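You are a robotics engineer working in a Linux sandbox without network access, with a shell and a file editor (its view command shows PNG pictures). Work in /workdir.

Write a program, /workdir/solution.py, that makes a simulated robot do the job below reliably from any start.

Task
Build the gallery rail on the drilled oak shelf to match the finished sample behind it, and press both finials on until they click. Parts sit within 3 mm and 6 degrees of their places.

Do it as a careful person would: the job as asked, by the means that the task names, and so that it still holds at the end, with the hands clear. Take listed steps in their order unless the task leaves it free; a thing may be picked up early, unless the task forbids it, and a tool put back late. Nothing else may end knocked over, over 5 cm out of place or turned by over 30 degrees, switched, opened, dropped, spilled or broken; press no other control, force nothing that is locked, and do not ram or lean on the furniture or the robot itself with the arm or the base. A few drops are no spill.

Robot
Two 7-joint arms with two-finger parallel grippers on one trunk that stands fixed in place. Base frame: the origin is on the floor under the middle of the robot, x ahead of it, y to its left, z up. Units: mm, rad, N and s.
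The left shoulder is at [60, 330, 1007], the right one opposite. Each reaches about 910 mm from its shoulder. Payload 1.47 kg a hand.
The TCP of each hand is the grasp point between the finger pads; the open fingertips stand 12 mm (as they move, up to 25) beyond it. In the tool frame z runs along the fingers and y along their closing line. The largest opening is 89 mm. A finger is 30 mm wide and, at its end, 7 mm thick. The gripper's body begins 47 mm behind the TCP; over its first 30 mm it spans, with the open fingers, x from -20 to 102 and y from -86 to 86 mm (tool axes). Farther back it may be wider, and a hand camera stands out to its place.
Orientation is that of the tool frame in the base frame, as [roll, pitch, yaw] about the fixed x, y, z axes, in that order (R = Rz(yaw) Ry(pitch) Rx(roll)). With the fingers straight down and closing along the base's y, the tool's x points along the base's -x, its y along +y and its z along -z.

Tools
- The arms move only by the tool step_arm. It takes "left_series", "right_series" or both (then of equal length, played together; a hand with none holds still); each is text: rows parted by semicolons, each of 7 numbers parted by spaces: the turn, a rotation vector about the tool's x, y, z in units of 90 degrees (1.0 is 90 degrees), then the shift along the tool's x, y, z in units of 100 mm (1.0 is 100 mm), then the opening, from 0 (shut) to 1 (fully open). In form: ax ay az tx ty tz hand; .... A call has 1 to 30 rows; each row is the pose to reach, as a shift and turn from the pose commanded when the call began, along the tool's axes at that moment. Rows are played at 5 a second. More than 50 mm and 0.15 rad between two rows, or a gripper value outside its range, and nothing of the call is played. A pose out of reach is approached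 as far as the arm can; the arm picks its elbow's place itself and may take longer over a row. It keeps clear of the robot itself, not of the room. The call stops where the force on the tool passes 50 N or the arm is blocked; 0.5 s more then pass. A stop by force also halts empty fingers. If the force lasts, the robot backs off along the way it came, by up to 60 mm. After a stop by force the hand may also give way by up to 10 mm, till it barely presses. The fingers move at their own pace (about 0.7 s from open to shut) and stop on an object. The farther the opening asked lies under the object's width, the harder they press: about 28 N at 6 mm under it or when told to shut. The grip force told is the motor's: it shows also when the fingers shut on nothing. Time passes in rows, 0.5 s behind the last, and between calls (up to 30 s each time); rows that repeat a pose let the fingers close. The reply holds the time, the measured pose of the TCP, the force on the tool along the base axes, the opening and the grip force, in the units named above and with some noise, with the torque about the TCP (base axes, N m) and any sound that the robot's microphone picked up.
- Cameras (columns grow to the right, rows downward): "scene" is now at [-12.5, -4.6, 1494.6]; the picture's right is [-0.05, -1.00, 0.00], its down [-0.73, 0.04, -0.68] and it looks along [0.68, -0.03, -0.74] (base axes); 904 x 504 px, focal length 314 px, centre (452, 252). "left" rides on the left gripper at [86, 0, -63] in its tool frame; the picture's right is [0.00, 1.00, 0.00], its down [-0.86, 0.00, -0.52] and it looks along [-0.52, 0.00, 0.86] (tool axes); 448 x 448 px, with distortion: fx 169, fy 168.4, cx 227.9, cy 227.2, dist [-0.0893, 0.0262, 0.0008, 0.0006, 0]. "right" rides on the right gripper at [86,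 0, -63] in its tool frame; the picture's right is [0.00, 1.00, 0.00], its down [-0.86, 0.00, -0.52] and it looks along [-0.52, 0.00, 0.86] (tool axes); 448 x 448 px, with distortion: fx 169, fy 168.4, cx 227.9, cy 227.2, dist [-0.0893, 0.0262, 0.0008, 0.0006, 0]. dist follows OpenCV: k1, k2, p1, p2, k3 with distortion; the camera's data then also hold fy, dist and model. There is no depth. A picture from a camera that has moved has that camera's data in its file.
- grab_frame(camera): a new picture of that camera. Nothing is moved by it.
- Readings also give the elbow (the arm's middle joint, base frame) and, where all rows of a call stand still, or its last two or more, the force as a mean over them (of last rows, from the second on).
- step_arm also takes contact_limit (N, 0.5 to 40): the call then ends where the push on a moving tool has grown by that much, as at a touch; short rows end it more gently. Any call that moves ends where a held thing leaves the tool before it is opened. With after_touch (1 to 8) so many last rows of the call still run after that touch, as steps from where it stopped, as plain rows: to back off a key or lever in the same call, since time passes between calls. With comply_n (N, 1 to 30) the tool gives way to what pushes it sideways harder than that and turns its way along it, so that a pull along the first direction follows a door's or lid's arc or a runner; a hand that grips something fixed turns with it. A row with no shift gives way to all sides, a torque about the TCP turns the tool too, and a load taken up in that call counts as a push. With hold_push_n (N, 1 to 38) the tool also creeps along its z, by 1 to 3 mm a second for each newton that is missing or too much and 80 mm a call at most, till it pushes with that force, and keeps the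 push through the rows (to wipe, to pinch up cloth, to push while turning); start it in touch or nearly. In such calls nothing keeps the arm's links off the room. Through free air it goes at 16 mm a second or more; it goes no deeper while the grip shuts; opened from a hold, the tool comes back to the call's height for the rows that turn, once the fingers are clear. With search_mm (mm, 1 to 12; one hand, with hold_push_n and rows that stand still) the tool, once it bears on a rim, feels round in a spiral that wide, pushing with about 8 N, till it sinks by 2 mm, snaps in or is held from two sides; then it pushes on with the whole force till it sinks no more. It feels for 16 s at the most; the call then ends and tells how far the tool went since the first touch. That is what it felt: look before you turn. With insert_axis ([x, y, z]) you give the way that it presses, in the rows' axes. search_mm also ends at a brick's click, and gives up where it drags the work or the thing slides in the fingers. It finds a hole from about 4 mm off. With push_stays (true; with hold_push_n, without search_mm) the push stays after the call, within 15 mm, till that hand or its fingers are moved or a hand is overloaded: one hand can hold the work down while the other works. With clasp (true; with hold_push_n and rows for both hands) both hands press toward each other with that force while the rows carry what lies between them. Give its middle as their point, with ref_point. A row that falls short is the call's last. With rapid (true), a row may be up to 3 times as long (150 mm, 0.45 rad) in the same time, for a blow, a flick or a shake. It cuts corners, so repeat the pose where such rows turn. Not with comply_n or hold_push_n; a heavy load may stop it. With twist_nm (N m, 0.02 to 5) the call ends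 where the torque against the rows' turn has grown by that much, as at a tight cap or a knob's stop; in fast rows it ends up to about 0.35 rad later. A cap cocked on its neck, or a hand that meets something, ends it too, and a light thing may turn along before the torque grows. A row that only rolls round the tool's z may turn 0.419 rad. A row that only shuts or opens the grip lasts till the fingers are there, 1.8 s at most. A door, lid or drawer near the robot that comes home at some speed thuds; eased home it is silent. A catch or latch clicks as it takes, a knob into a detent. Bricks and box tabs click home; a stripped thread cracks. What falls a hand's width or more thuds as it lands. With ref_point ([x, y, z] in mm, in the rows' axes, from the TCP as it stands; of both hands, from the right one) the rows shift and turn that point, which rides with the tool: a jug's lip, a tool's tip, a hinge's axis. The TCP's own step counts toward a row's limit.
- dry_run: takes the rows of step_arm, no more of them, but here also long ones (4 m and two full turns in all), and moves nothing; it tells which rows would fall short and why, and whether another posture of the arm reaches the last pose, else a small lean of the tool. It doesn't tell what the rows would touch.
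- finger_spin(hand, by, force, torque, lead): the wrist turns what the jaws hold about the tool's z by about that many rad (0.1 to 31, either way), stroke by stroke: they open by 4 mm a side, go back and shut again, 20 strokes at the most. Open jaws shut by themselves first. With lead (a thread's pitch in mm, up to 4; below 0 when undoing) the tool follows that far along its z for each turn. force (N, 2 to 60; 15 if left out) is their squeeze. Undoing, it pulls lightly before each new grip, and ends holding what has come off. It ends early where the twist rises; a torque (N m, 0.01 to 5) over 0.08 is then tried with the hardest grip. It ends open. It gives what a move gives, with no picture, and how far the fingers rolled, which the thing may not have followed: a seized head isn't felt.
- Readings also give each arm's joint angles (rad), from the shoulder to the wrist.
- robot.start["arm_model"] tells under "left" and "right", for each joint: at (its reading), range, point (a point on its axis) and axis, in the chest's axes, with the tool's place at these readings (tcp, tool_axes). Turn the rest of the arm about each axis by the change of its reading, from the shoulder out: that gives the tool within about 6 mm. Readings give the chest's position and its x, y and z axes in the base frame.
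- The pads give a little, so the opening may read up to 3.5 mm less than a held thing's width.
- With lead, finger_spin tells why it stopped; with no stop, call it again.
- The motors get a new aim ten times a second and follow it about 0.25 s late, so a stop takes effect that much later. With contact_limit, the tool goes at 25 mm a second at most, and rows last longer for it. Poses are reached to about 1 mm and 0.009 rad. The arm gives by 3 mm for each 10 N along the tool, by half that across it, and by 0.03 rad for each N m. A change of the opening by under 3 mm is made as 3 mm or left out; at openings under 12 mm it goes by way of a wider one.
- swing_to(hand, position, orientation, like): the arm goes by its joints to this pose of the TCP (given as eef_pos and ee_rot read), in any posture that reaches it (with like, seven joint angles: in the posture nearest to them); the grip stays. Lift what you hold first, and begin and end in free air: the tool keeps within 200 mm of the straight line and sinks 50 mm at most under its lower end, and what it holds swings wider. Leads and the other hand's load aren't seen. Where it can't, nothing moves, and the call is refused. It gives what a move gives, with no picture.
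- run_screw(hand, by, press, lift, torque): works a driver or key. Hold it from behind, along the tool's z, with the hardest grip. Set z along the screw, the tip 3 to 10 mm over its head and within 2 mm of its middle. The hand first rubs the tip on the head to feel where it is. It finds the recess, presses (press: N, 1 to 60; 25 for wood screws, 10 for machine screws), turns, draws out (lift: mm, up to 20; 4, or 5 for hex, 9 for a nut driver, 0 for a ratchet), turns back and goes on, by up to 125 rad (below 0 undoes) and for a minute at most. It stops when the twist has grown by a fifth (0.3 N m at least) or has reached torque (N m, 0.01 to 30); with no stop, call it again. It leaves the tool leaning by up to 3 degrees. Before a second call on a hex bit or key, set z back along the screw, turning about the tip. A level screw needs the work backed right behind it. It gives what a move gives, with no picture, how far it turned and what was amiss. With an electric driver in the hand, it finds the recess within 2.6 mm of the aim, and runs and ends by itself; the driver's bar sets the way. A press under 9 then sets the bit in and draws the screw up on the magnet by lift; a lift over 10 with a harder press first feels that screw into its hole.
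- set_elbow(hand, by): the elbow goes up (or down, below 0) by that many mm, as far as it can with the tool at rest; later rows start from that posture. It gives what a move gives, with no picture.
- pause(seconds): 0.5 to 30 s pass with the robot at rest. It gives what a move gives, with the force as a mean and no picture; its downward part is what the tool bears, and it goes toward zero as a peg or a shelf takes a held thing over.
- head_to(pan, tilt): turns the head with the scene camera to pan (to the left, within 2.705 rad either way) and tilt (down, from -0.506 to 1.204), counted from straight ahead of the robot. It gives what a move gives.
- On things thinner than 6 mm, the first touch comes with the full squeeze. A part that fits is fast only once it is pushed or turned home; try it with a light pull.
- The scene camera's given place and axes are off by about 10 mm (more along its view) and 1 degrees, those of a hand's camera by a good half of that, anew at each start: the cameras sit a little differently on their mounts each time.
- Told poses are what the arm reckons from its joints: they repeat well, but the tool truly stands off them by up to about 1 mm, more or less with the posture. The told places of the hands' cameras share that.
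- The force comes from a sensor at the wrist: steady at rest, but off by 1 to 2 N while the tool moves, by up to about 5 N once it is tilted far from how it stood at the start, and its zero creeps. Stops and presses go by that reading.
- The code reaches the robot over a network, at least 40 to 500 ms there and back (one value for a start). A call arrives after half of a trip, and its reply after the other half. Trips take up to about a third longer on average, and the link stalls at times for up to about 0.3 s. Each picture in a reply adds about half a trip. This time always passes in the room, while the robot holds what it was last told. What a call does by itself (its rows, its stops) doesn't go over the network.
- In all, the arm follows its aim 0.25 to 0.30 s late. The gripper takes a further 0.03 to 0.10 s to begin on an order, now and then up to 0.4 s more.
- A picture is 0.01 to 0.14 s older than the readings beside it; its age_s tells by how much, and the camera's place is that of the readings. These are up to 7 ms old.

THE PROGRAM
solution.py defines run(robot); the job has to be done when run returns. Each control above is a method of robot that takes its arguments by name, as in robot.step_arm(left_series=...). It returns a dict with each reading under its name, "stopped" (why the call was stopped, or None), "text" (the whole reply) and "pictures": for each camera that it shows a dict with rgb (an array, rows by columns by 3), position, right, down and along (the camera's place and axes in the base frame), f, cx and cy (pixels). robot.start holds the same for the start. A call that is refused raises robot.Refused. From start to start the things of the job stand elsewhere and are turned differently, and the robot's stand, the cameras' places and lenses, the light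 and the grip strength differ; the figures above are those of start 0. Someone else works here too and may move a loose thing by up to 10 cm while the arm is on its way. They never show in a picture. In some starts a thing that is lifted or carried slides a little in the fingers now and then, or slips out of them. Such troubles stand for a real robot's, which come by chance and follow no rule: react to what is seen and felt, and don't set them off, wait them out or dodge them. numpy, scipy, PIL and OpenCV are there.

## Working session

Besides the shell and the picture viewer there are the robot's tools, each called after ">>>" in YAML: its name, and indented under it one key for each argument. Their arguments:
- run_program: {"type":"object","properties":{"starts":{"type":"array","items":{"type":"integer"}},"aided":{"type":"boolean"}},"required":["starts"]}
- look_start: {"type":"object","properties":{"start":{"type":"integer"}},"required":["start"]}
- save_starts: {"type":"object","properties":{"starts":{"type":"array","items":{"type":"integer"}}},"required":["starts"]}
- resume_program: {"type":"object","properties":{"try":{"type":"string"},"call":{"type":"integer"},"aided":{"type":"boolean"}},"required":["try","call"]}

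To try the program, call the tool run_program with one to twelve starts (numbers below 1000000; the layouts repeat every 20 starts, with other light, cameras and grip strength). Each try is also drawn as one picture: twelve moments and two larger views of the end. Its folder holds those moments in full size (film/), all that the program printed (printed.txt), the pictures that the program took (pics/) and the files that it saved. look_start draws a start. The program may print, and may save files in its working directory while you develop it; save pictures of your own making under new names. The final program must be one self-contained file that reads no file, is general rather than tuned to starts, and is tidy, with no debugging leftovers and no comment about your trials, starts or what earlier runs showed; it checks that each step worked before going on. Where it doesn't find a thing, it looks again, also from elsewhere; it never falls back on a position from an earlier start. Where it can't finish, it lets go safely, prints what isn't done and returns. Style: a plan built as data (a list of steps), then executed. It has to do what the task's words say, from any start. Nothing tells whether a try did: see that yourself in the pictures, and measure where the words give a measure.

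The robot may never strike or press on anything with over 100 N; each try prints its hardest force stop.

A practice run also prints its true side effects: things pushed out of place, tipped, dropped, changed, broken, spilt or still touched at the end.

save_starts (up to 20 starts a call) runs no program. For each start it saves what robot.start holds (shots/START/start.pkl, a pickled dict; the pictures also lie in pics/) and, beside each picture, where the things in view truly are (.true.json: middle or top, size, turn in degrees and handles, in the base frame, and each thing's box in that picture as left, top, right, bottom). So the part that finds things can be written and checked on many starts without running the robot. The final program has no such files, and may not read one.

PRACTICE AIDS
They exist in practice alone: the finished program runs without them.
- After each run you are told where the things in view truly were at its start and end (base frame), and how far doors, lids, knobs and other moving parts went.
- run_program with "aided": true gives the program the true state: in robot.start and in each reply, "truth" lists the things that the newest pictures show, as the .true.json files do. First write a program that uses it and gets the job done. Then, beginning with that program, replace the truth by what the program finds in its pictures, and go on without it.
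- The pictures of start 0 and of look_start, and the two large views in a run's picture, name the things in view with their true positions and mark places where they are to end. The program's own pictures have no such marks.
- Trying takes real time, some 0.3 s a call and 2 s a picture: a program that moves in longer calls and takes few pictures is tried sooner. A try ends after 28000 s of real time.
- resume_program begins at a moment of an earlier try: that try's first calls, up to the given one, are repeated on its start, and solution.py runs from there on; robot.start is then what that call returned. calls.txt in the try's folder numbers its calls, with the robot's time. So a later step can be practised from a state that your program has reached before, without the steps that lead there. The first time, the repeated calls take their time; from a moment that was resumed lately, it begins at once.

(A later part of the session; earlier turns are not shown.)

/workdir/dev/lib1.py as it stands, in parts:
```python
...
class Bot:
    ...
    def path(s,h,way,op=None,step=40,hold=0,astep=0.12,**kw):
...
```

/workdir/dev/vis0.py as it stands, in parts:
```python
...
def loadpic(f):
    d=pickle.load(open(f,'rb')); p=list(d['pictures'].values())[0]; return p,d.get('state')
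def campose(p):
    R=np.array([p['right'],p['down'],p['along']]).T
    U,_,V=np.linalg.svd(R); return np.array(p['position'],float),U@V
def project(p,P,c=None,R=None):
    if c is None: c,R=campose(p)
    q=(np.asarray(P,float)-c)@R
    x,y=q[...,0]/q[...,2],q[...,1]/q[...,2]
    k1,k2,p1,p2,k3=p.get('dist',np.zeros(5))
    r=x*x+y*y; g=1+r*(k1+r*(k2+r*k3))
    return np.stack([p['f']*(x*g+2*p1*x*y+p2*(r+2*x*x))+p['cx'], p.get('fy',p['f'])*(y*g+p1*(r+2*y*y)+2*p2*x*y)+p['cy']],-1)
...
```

View /workdir/dev/v.png

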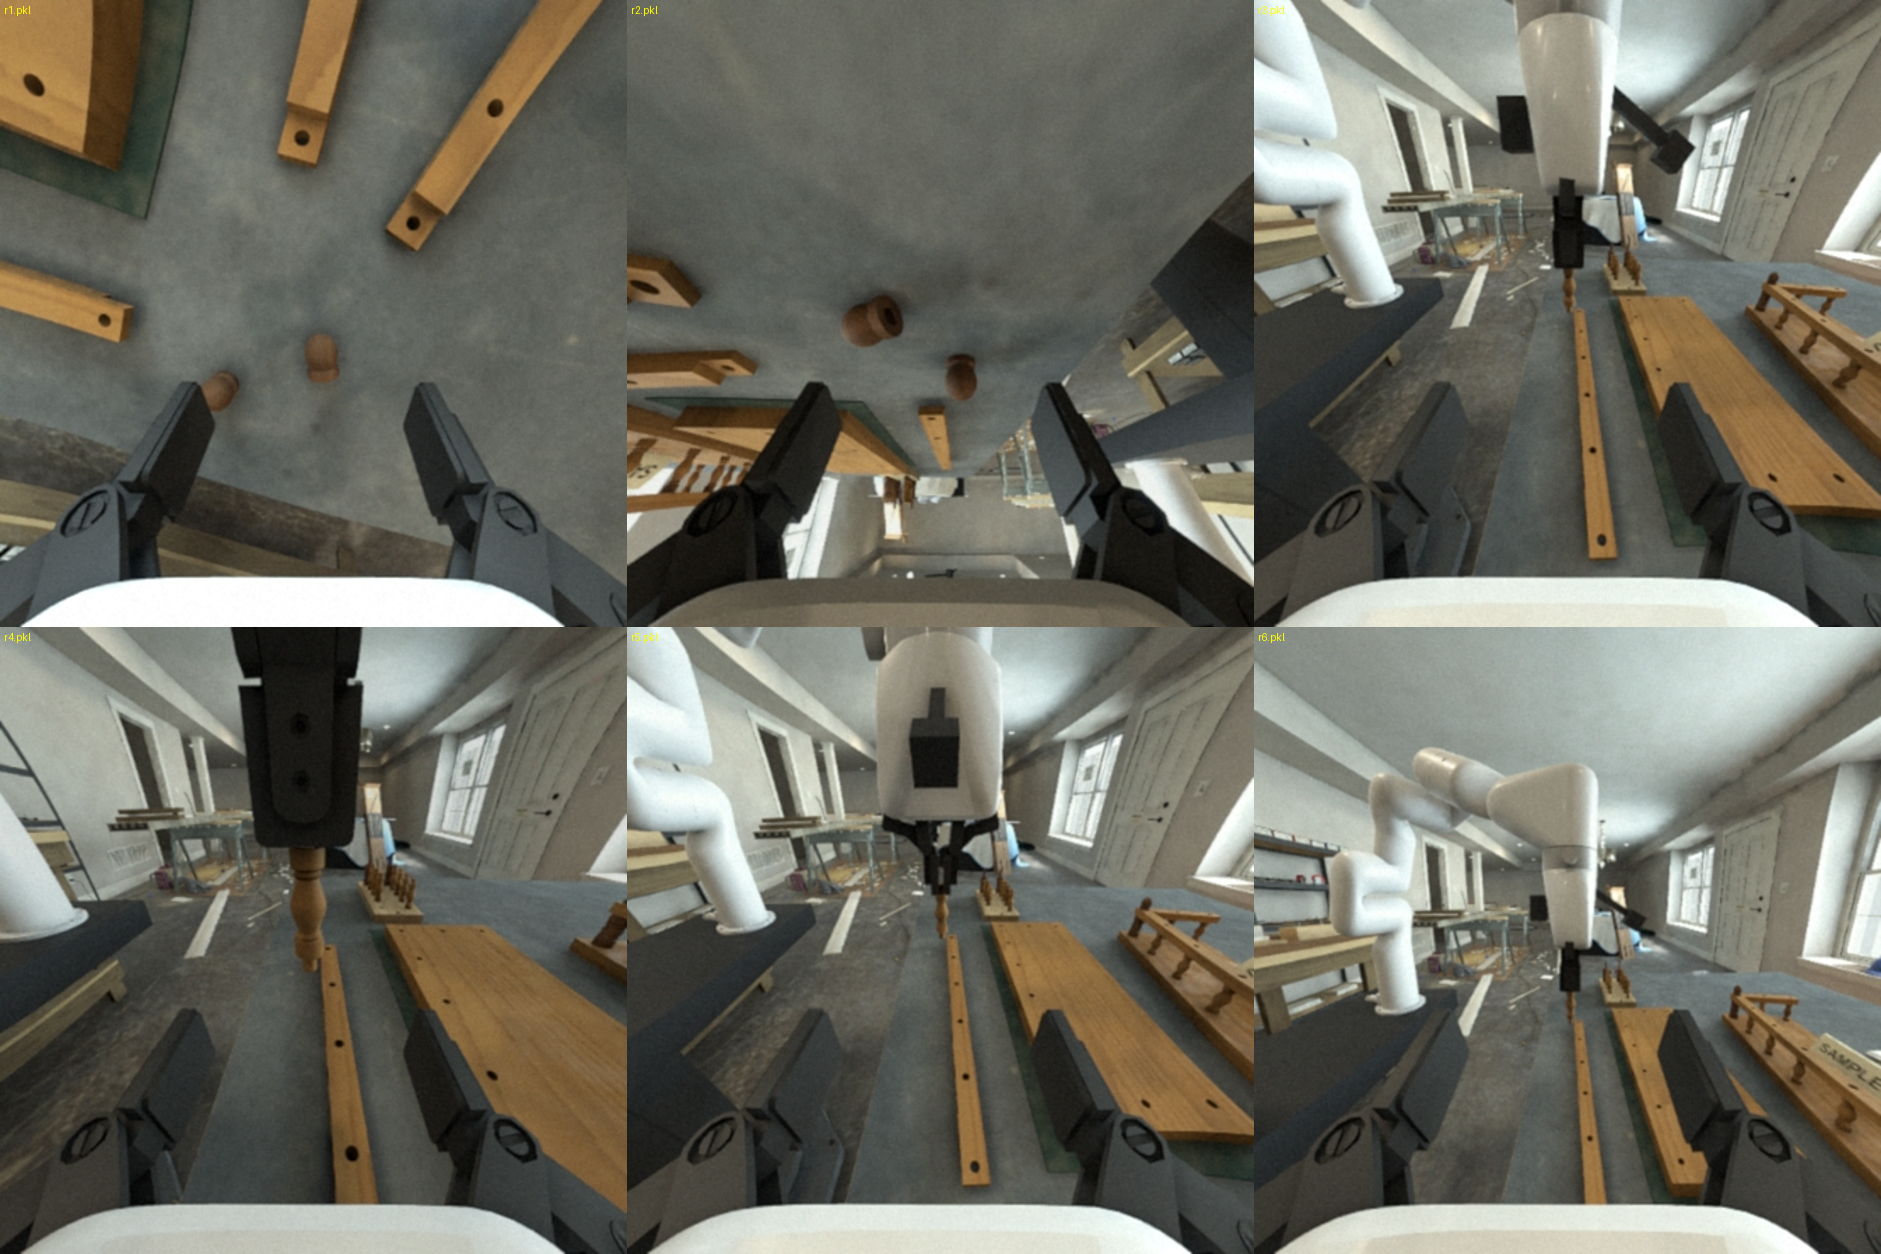

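```bash
cd /workdir; ls; ls dev runs; cat dev/lib1.py; cat dev/vis0.py
```

```text
dev
pics
runs
shots
solution.py
start0
dev:
ba0.py
ba1.py
lib0.py
lib1.py
m1.py
rect.py
v.png
v2.png
view.py
vis0.py
z.py

runs:
002_start1
003_start0
004_start0
005_start0
006_start0
007_start0
008_start0
009_start1
import numpy as np, pickle, time
from scipy.spatial.transform import Rotation as Rot
np.set_printoptions(precision=2,suppress=True,linewidth=150)
SH={'left':np.array([60,330,1007.]),'right':np.array([60,-330,1007.])}
def tool(yaw=0.0, lean=0.0, roll=0.0):
    return Rot.from_euler('ZXY', [yaw, roll, -lean], degrees=True).as_matrix() @ np.diag([1.0,-1,-1])
def radial(h,p): return np.degrees(np.arctan2(p[1]-SH[h][1],p[0]-SH[h][0]))
class Bot:
    def __init__(s, robot):
        s.r = robot; s.last = robot.start
        s.open = {h: robot.start[h+'_opening'] for h in ('left','right')}
        s.cmd={h:s.pose(h) for h in s.open}
    def pose(s, h):
        return np.array(s.last[h+'_eef_pos']), Rot.from_euler('xyz', s.last[h+'_ee_rot']).as_matrix()
    def sync(s,h): s.cmd[h]=s.pose(h)
    def txt(s, rows): return '; '.join(' '.join('%.5f' % v for v in r) for r in rows)
    def path(s,h,way,op=None,step=40,hold=0,astep=0.12,**kw):
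        if op is not None: s.open[h]=op
        p,R=s.cmd[h]; poses=[]
        for q,Q in way:
            q=p if q is None else np.array(q,float)
            if Q is None: Q=R
            rv = Rot.from_matrix(R.T @ Q).as_rotvec()
            n = max(1, int(np.ceil(max(np.linalg.norm(q-p)/step, np.linalg.norm(rv)/astep))))
            poses+=[(p+(q-p)*i/n, R@Rot.from_rotvec(rv*i/n).as_matrix()) for i in range(1,n+1)]
            p,R=q,Q
        poses+=[poses[-1]]*hold
        for k in range(0,len(poses),30):
            p0,R0=s.cmd[h]
            rows=[list(Rot.from_matrix(R0.T@R).as_rotvec()/(np.pi/2))+list(R0.T@(p-p0)/100)+[min(1,s.open[h]/88.7)] for p,R in poses[k:k+30]]
            s.last=s.r.step_arm(**{h+'_series':s.txt(rows)},**kw)
            s.cmd[h]=poses[k:k+30][-1]
            if s.last['stopped'] or 'hold_push_n' in kw or 'comply_n' in kw:
                s.sync(h); break
        return s.last
    def go(s,h,p=None,R=None,**kw): return s.path(h,[(p,R)],**kw)
    def rel(s,h,d,**kw): return s.go(h,s.cmd[h][0]+d,**kw)
    def st(s,h,tag=''):
        L=s.last; extra={k:v for k,v in L.items() if not k.startswith(('left','right','chest','head','time','text','pictures','truth','stopped'))}
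        print(tag,'t',L['time'],'p',L[h+'_eef_pos'],'F',L[h+'_ft_force'],'T',L[h+'_wrist_torque'],'op',L[h+'_opening'],L[h+'_grasp_force'],L['stopped'] or '',extra or '')
    def snap(s, cam, name):
        d = s.r.grab_frame(camera=cam)
        d['state']={k:v for k,v in s.last.items() if k not in('pictures','truth')}
        pickle.dump(d, open('%s.pkl' % name, 'wb'))
        return d
    def flip(s):
        for h,y in (('left',300),('right',-300)):
            s.path(h,[([500,y*1.2,1000],tool(90,0)),([560,y,960],tool(0,20))])
import numpy as np, cv2, pickle
from scipy.spatial.transform import Rotation as Rot
from scipy import ndimage as ndi
from scipy.optimize import least_squares
def loadpic(f):
    d=pickle.load(open(f,'rb')); p=list(d['pictures'].values())[0]; return p,d.get('state')
def campose(p):
    R=np.array([p['right'],p['down'],p['along']]).T
    U,_,V=np.linalg.svd(R); return np.array(p['position'],float),U@V
def project(p,P,c=None,R=None):
    if c is None: c,R=campose(p)
    q=(np.asarray(P,float)-c)@R
    x,y=q[...,0]/q[...,2],q[...,1]/q[...,2]
    k1,k2,p1,p2,k3=p.get('dist',np.zeros(5))
    r=x*x+y*y; g=1+r*(k1+r*(k2+r*k3))
    return np.stack([p['f']*(x*g+2*p1*x*y+p2*(r+2*x*x))+p['cx'], p.get('fy',p['f'])*(y*g+p1*(r+2*y*y)+2*p2*x*y)+p['cy']],-1)
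def rays(p,uv,R=None):
    if R is None: R=campose(p)[1]
    uv=np.asarray(uv,float)
    xd,yd=(uv[...,0]-p['cx'])/p['f'],(uv[...,1]-p['cy'])/p.get('fy',p['f'])
    k1,k2,p1,p2,k3=p.get('dist',np.zeros(5)); x,y=xd,yd
    for _ in range(20):
        r=x*x+y*y; g=1+r*(k1+r*(k2+r*k3))
        x,y=(xd-2*p1*x*y-p2*(r+2*x*x))/g,(yd-p1*(r+2*y*y)-2*p2*x*y)/g
    return np.stack([x,y,np.ones_like(x)],-1)@R.T
def onplane(p,uv,z,c=None,R=None):
    if c is None: c,R=campose(p)
    d=rays(p,uv,R); return c+d*((z-c[2])/d[...,2])[...,None]
def holes(p,z):
    im=p['rgb'].astype(np.float32); r=im[...,0]
    bg=cv2.morphologyEx(cv2.GaussianBlur(r,(0,0),0.8),cv2.MORPH_CLOSE,cv2.getStructuringElement(cv2.MORPH_ELLIPSE,(19,19)))
    n,lab,st,ce=cv2.connectedComponentsWithStats((r<0.55*bg).astype(np.uint8))
    out=[]
    a=np.linspace(0,2*np.pi,32,endpoint=False); D=np.stack([np.cos(a),np.sin(a),0*a],1); rr=np.linspace(0,7,36)
    for i in range(1,n):
        if not 4<=st[i,4]<400 or rays(p,ce[i])[2]>-0.2: continue
        P=onplane(p,ce[i],z); ok=True
        for it in range(2):
            uv=project(p,P+D[:,None]*rr[None,:,None])
            if uv.min()<1 or uv.max()>446: ok=False;break
            S=cv2.remap(im,uv[...,0].astype(np.float32),uv[...,1].astype(np.float32),cv2.INTER_LINEAR)
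            o=S[:,rr>5.4].mean(1)
            if np.mean(o[:,0]>1.4*o[:,2]+5)<0.95: ok=False;break
            inn=S[:,(rr>1)&(rr<2),0].mean(1)
            if np.any(inn>0.7*o[:,0]): ok=False;break
            t=(S[...,0]-inn[:,None])/(o[:,0]-inn)[:,None]
            k=np.argmax((t>0.5)&(rr>1.5),1); j=np.arange(32)
            rad=rr[k-1]+0.2*(0.5-t[j,k-1])/(t[j,k]-t[j,k-1])
            A=np.c_[D[:,:2],np.ones(32)]; s=np.linalg.lstsq(A,rad,rcond=None)[0]
            P=P+[s[0],s[1],0]; res=np.std(A@s-rad)
        if ok and res<0.4: out.append((project(p,P),P,s[2],res))
    return out
```

```bash
cd /workdir; cat dev/ba0.py; cat dev/rect.py; cat dev/view.py; cat solution.py | tail -60; ls shots/0 shots/0/pics; cat shots/0/pics/*scene*.true.json | head -c 5000
```

```text
import sys; sys.path.insert(0,'dev')
from vis0 import *
np.set_printoptions(precision=2,suppress=True,linewidth=150)
nom=np.array([[683,-10+y,761] for y in (-180,-108,-36,36,108,180)]+[[x,-10+y,761] for x in (745,807) for y in (-180,180)],float)
for h,H in (('l','left'),('r','right')):
    obs=[];pics=[]
    for i in range(10):
        p,st=loadpic(f'runs/004_start0/{h}{i}.pkl'); pics.append(p)
        c,R=campose(p); T=Rot.from_euler('xyz',st[H+'_ee_rot']).as_matrix()
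        print(h,i,T.T@(c-st[H+'_eef_pos']),np.degrees(Rot.from_matrix(T.T@R).as_euler('xyz')),p['age_s'])
        for uv,P,rad,res in holes(p,761):
            d=np.linalg.norm(nom-P,axis=1)
            if d.min()<18: obs.append((i,d.argmin(),uv,rad))
    def f(x):
        P=nom+x[6:36].reshape(-1,3); out=[]
        for i,j,uv,_ in obs:
            c,R=campose(pics[i]); out.append(project(pics[i],P[j],c+R@x[:3],R@Rot.from_rotvec(x[3:6]*0.01).as_matrix())-uv)
        return np.r_[np.ravel(out),x[6:36]*1e-3]
    s=least_squares(f,np.zeros(36))
    print(h,len(obs),'mount',s.x[:6],'rms',np.sqrt(np.mean(s.fun[:2*len(obs)]**2)),'rad',np.median([o[3] for o in obs]))
    print((nom+s.x[6:].reshape(-1,3)-[745,-10,761]).T)
    r=s.fun[:2*len(obs)].reshape(-1,2)
    for i in range(10):
        m=[k for k,o in enumerate(obs) if o[0]==i]
        if m: print(i,len(m),r[m].mean(0),r[m].std(0))
import sys; sys.path.insert(0,'dev')
from vis0 import *
from PIL import Image, ImageDraw
M={'l':[2.11,3.5,-1.89,0.33,0.66,1.44],'r':[-3.59,-0.58,-0.19,0.44,-0.29,-0.53]}
def cal(f):
    p,_=loadpic(f); x=np.array(M[f.split('/')[-1][0]]); c,R=campose(p)
    return p,c+R@x[:3],R@Rot.from_rotvec(x[3:]*0.01).as_matrix()
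def side(f,P,w=16,z0=738,z1=834,s=9):
    p,c,R=cal(f); d=np.array(P,float)-c[:2]; d/=np.linalg.norm(d); e=np.array([d[1],-d[0],0])
    u,z=np.meshgrid(np.arange(-w*s,w*s)/s,z1-np.arange((z1-z0)*s)/s)
    Q=np.array([P[0],P[1],0])+u[...,None]*e+z[...,None]*[0,0,1]
    uv=project(p,Q,c,R).astype(np.float32)
    im=cv2.remap(p['rgb'],uv[...,0],uv[...,1],cv2.INTER_CUBIC)
    im=Image.fromarray(np.clip(im*1.6,0,255).astype(np.uint8)); D=ImageDraw.Draw(im)
    for k in range(z0,z1,2):
        D.line([(0,(z1-k)*s),(14 if k%10==0 else 6,(z1-k)*s)],fill='yellow')
        if k%10==0: D.text((16,(z1-k)*s-5),str(k),fill='yellow')
    for k in range(-w,w): D.line([((k+w)*s,0),((k+w)*s,14 if k%5==0 else 6)],fill='yellow')
    print(f,c.round(1))
    return im
if __name__=='__main__':
    R='runs/003_start0/'
    ims=[side(R+'l1.pkl',(676,371)),side(R+'l1.pkl',(676,407)),side(R+'l1.pkl',(676,335)),side(R+'r4.pkl',(640,-312)),side(R+'r2.pkl',(597,-241))]
    W=Image.new('RGB',(sum(i.width for i in ims),ims[0].height))
    for i,im in enumerate(ims): W.paste(im,(i*im.width,0))
    W.save('dev/v.png')
import sys, pickle, numpy as np
from PIL import Image, ImageDraw
def load(f):
    if f.endswith('.png'): return Image.open(f).convert('RGB')
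    d=pickle.load(open(f,'rb'))
    p=d['pictures'] if 'pictures' in d else {'x':d}
    return Image.fromarray(list(p.values())[0]['rgb'])
def sheet(files, scale=2, cols=2, crop=None, rot=True, out='dev/v.png'):
    ims=[]
    for f in files:
        im=load(f)
        if crop: im=im.crop(crop)
        if rot: im=im.rotate(180)
        im=im.resize((int(im.width*scale),int(im.height*scale)),Image.BICUBIC)
        ImageDraw.Draw(im).text((4,4),f.split('/')[-1],fill=(255,255,0))
        ims.append(im)
    w=max(i.width for i in ims); h=max(i.height for i in ims)
    W=Image.new('RGB',(w*min(cols,len(ims)),h*((len(ims)+cols-1)//cols)))
    for i,im in enumerate(ims): W.paste(im,((i%cols)*w,(i//cols)*h))
    W.save(out)
if __name__=='__main__':
    import argparse
    a=argparse.ArgumentParser(); a.add_argument('f',nargs='+'); a.add_argument('-s',type=float,default=2); a.add_argument('-c',type=int,default=2); a.add_argument('--crop'); a.add_argument('--norot',action='store_true'); a.add_argument('-o',default='dev/v.png')
    a=a.parse_args()
    sheet(a.f,a.s,a.c,tuple(map(int,a.crop.split(','))) if a.crop else None,not a.norot,a.o)
        p,R=s.cmd[h]; poses=[]
        for q,Q in way:
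            q=p if q is None else np.array(q,float)
            if Q is None: Q=R
            rv = Rot.from_matrix(R.T @ Q).as_rotvec()
            n = max(1, int(np.ceil(max(np.linalg.norm(q-p)/step, np.linalg.norm(rv)/astep))))
            poses+=[(p+(q-p)*i/n, R@Rot.from_rotvec(rv*i/n).as_matrix()) for i in range(1,n+1)]
            p,R=q,Q
        poses+=[poses[-1]]*hold
        for k in range(0,len(poses),30):
            p0,R0=s.cmd[h]
            rows=[list(Rot.from_matrix(R0.T@R).as_rotvec()/(np.pi/2))+list(R0.T@(p-p0)/100)+[min(1,s.open[h]/88.7)] for p,R in poses[k:k+30]]
            s.last=s.r.step_arm(**{h+'_series':s.txt(rows)},**kw)
            s.cmd[h]=poses[k:k+30][-1]
            if s.last['stopped'] or 'hold_push_n' in kw or 'comply_n' in kw:
                s.sync(h); break
        return s.last
    def go(s,h,p=None,R=None,**kw): return s.path(h,[(p,R)],**kw)
    def rel(s,h,d,**kw): return s.go(h,s.cmd[h][0]+d,**kw)
    def st(s,h,tag=''):
        L=s.last; extra={k:v for k,v in L.items() if not k.startswith(('left','right','chest','head','time','text','pictures','truth','stopped'))}
        print(tag,'t',L['time'],'p',L[h+'_eef_pos'],'F',L[h+'_ft_force'],'T',L[h+'_wrist_torque'],'op',L[h+'_opening'],L[h+'_grasp_force'],L['stopped'] or '',extra or '')
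    def snap(s, cam, name):
        d = s.r.grab_frame(camera=cam)
        d['state']={k:v for k,v in s.last.items() if k not in('pictures','truth')}
        pickle.dump(d, open('%s.pkl' % name, 'wb'))
        return d
    def flip(s):
        for h,y in (('left',300),('right',-300)):
            s.path(h,[([500,y*1.2,1000],tool(90,0)),([560,y,960],tool(0,20))])

def run(robot):
    b = Bot(robot)
    b.flip()
    h='left'
    def grab(P,zg):
        P=np.array([*P,0.]); R=tool(0,0)
        b.go(h,P+[0,0,900],R,op=30)
        b.go(h,P+[0,0,zg],step=20,hold=2)
        b.go(h,op=0,hold=3); b.st(h,'grip')
        b.path(h,[(P+[0,0,zg+15],None),(P+[0,0,920],None)],step=10)
    b.go('right',[560,-235,830],tool(20,20),hold=1); b.snap('right','r0')
    b.go('right',[590,-247,790],tool(20,20),hold=1); b.snap('right','r1')
    b.go('right',[590,-247,830],tool(20,20),hold=1)
    b.go('right',[590,-247,830],tool(-90,-20),hold=1)
    b.go('right',[580,-225,785],tool(-90,-20),hold=1); b.snap('right','r2')
    b.go('right',[580,-225,850],tool(-90,-20),hold=1)
    b.go('right',[600,-247,850],tool(120,-20),hold=1) if 0 else None
    b.go('right',[560,-247,900],tool(0,20),hold=1)
    grab((676,363),830)
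    b.go(h,[560,60,930],tool(0,0),hold=1)
    b.go('right',[560,-130,900],tool(90,90),hold=1); b.st('right'); b.snap('right','r3')
    b.go('right',[560,25,830],tool(90,90),hold=1); b.st('right'); b.snap('right','r4');b.snap('left','l0')
    b.go('right',[560,-130,900],tool(90,90),hold=1)
    b.go(h,[560,60,930],tool(-90,0),hold=1); b.snap('right','r5')
    b.go(h,[560,60,930],tool(90,0),hold=1) if 0 else None
    b.go(h,[560,60,930],tool(0,0),hold=1)
    b.go('right',[560,-200,980],tool(90,110),hold=1); b.snap('right','r6')
    b.snap('scene','s0')
    print(b.last['text'])
shots/0:
pics
start.pkl

shots/0/pics:
000_left.json
000_left.png
000_left.true.json
000_right.json
000_right.png
000_right.true.json
000_scene.json
000_scene.png
000_scene.true.json
{"time_s": 0.0, "things": [{"name": "drilled oak shelf", "centre": [745.0, -10.0, 751.0], "size": [400.0, 160.0, 19.0], "yaw": -90.0, "tilt": 0, "foot_top_z": [742.0, 761.0], "box": [381, 215, 506, 256]}, {"name": "turned spindle", "centre": [676.0, 371.0, 781.0], "size": [15.0, 15.0, 66.0], "yaw": -90.0, "tilt": 0, "foot_top_z": [748.0, 814.0], "box": [318, 240, 327, 254]}, {"name": "turned spindle", "centre": [676.0, 335.0, 781.0], "size": [15.0, 15.0, 66.0], "yaw": -90.0, "tilt": 0, "foot_top_z": [748.0, 814.0], "box": [330, 239, 338, 254]}, {"name": "turned spindle", "centre": [676.0, 299.0, 781.0], "size": [15.0, 15.0, 66.0], "yaw": -90.0, "tilt": 0, "foot_top_z": [748.0, 814.0], "box": [342, 239, 350, 253]}, {"name": "turned spindle", "centre": [676.0, 263.0, 781.0], "size": [15.0, 15.0, 66.0], "yaw": -90.0, "tilt": 0, "foot_top_z": [748.0, 814.0], "box": [353, 238, 361, 253]}, {"name": "turned spindle", "centre": [724.0, 371.0, 781.0], "size": [15.0, 15.0, 66.0], "yaw": -90.0, "tilt": 0, "foot_top_z": [748.0, 814.0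], "box": [322, 229, 330, 243]}, {"name": "turned spindle", "centre": [724.0, 335.0, 781.0], "size": [15.0, 15.0, 66.0], "yaw": -90.0, "tilt": 0, "foot_top_z": [748.0, 814.0], "box": [333, 228, 341, 243]}, {"name": "turned spindle", "centre": [724.0, 299.0, 781.0], "size": [15.0, 15.0, 66.0], "yaw": -90.0, "tilt": 0, "foot_top_z": [748.0, 814.0], "box": [345, 228, 352, 242]}, {"name": "turned spindle", "centre": [724.0, 263.0, 781.0], "size": [15.0, 15.0, 66.0], "yaw": -90.0, "tilt": 0, "foot_top_z": [748.0, 814.0], "box": [356, 228, 363, 242]}, {"name": "dark corner post", "centre": [676.0, 407.0, 788.0], "size": [20.0, 20.0, 80.0], "yaw": -90.0, "tilt": 0, "foot_top_z": [748.0, 828.0], "box": [305, 237, 317, 255]}, {"name": "short top rail", "centre": [755.0, -305.0, 747.0], "size": [20.0, 144.0, 14.0], "yaw": -81.0, "tilt": 0, "foot_top_z": [740.0, 754.0]}, {"name": "dark corner post", "centre": [724.0, 407.0, 788.0], "size": [20.0, 20.0, 80.0], "yaw": -90.0, "tilt": 0, "foot_top_z": [748.0, 828.0], "box": [309, 226, 320, 244]}, {"name": "short top rail", "centre": [716.0, -395.0, 747.0], "size": [20.0, 144.0, 14.0], "yaw": -108.0, "tilt": 0, "foot_top_z": [740.0, 754.0], "box": [553, 221, 562, 254]}, {"name": "long top rail", "centre": [561.0, -3.0, 747.0], "size": [380.0, 20.0, 14.0], "yaw": -90.0, "tilt": 0, "foot_top_z": [740.0, 754.0], "box": [379, 272, 506, 284]}, {"name": "dark finial", "centre": [597.0, -241.0, 752.0], "size": [19.0, 19.0, 24.0], "yaw": -67.0, "tilt": 0, "foot_top_z": [740.0, 764.0], "box": [516, 262, 522, 270]}, {"name": "dark finial", "centre": [640.0, -312.0, 752.0], "size": [19.0, 19.0, 24.0], "yaw": -112.0, "tilt": 0, "foot_top_z": [740.0, 764.0], "box": [536, 250, 542, 258]}]}
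```

```bash
cd /workdir; python dev/view.py runs/009_start1/r3.pkl runs/009_start1/r4.pkl runs/009_start1/r5.pkl runs/009_start1/r6.pkl -s 1.6 -c 2; ls runs/009_start1 runs/009_start1/film; cat runs/009_start1/printed.txt
```

```text
runs/009_start1:
calls.txt
film
film.png
l0.pkl
pics
printed.txt
r0.pkl
r1.pkl
r2.pkl
r3.pkl
r4.pkl
r5.pkl
r6.pkl
s0.pkl
solution.py

runs/009_start1/film:
00_0s.png
01_6s.png
02_12s.png
03_20s.png
04_27s.png
05_33s.png
06_38s.png
07_44s.png
08_50s.png
09_55s.png
10_55s.png
11_55s.png
grip t 33.0 p [675.8, 362.9, 829.8] F [-0.3, -0.3, 0.2] T [0.04, -0.04, -0.02] op 6.8 28.0  
 t 42.1 p [559.5, -130.8, 900.5] F [-0.1, 0.5, -0.4] T [0.08, -0.01, 0.0] op 88.7 0.1  
 t 44.1 p [559.3, 25.1, 830.4] F [0.2, 0.6, -0.5] T [0.1, 0.0, 0.04] op 88.7 0.1  
time: 54.6
left_eef_pos: [559.6, 59.5, 930.1]
left_ee_rot: [3.14, -0.002, -0.003]
left_ft_force: [-0.1, 0.0, 0.3]
left_wrist_torque: [-0.01, -0.02, 0.0]
left_opening: 6.8
left_grasp_force: 27.7
left_joint angles: [0.363, 0.36, 0.154, 1.686, -0.059, 1.098, 0.531]
left_elbow: [199.0, 268.8, 1263.0]
right_eef_pos: [559.3, -200.7, 980.6]
right_ee_rot: [-0.002, -1.225, -1.567]
right_ft_force: [0.5, 0.8, -0.4]
right_wrist_torque: [0.11, -0.02, 0.09]
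right_opening: 88.7
right_grasp_force: 0.0
right_joint angles: [-0.087, 0.686, -0.211, 1.901, 1.625, 2.108, -2.532]
right_elbow: [284.0, -360.9, 1200.9]
right joints allow a turn about the tool's z of: [5.585, -0.524]
chest position: [-0.0, -0.1, 1006.9]
chest axes: [[1.0, -0.0001, 0.0], [0.0001, 1.0, 0.0], [0.0, 0.0, 1.0]]
head pan, tilt: [0.061, 0.813]
```

View /workdir/dev/v.png

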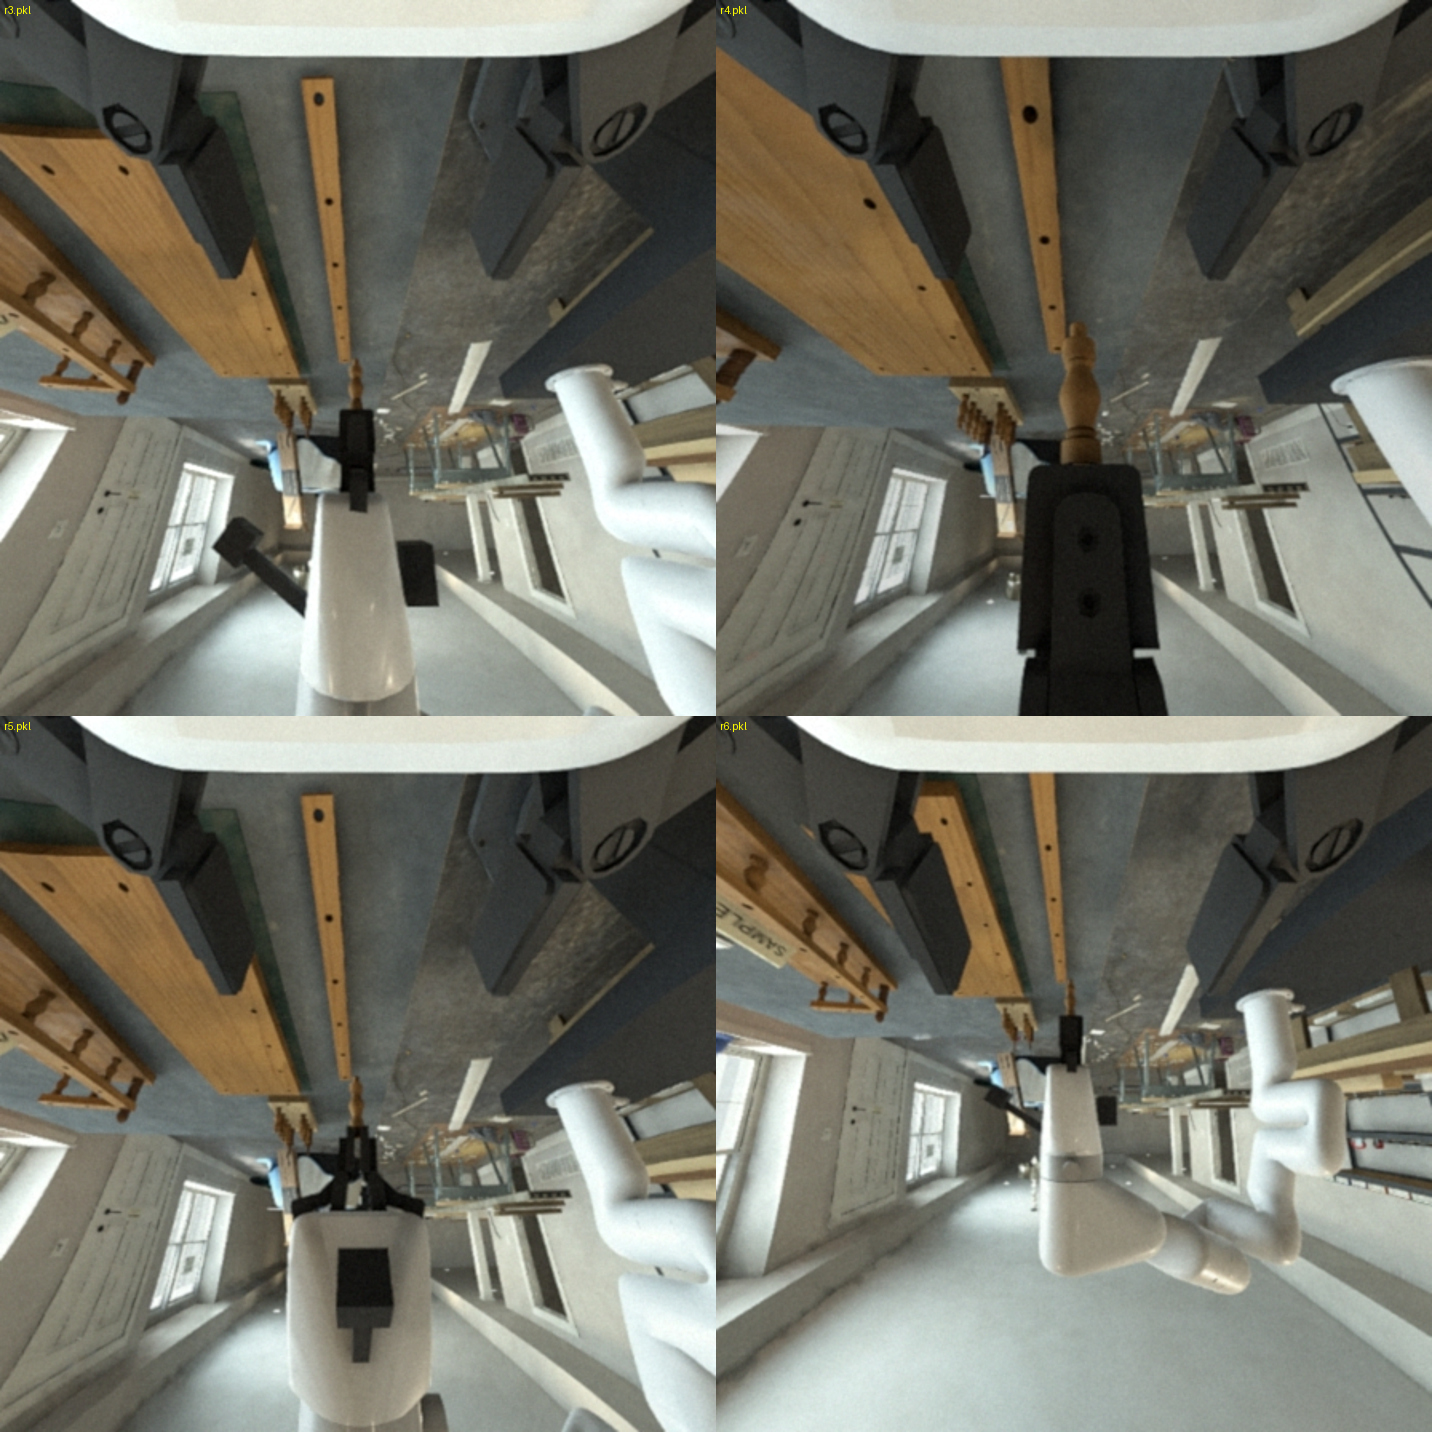

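View /workdir/start0/pics/000_scene.png

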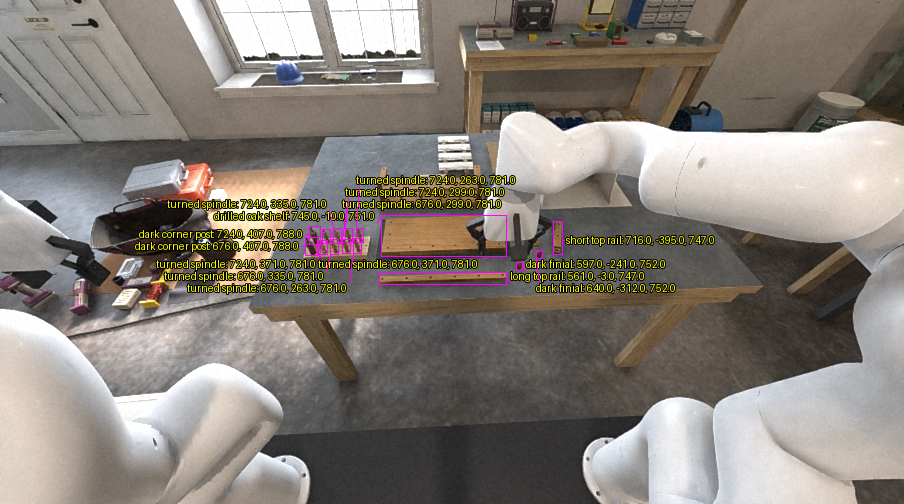

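```bash
cd /workdir; cat > dev/m2.py <<'E'
import sys; sys.path.insert(0,'dev')
from vis0 import *
from PIL import Image, ImageDraw
def plane(f,ax,s=4):
    p,st=loadpic(f); c,R=campose(p)
    T=Rot.from_euler('xyz',st['left_ee_rot']).as_matrix(); t=np.array(st['left_eef_pos'])
    u,z=np.meshgrid(np.arange(-120*s,120*s)/s,-200+np.arange(290*s)/s)
    Q=t+u[...,None]*T[:,ax]+z[...,None]*T[:,2]
    uv=project(p,Q,c,R).astype(np.float32)
    im=Image.fromarray(np.clip(cv2.remap(p['rgb'],uv[...,0],uv[...,1],cv2.INTER_CUBIC)*1.4,0,255).astype(np.uint8)); D=ImageDraw.Draw(im)
    for k in range(-200,90,20):
        D.line([(0,(k+200)*s),(240*s,(k+200)*s)],fill=(255,255,0) if k==0 else (120,120,0)); D.text((2,(k+200)*s),str(k),fill='red')
    for k in range(-120,120,20):
        D.line([((k+120)*s,0),((k+120)*s,290*s)],fill=(255,255,0) if k==0 else (120,120,0)); D.text(((k+120)*s+2,2),str(k),fill='red')
    print(T.T@(c-t))
    return im
a=plane('runs/009_start1/r3.pkl',0);b=plane('runs/009_start1/r5.pkl',1)
W=Image.new('RGB',(a.width*2,a.height)); W.paste(a,(0,0)); W.paste(b,(a.width,0)); W.save('dev/v.png')
E
python dev/m2.py
```

```text
[ 2.10800259e-01  2.55491502e+02 -5.71931633e+01]
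[ 2.54099974e+02 -2.42215852e-01 -5.67996863e+01]
```

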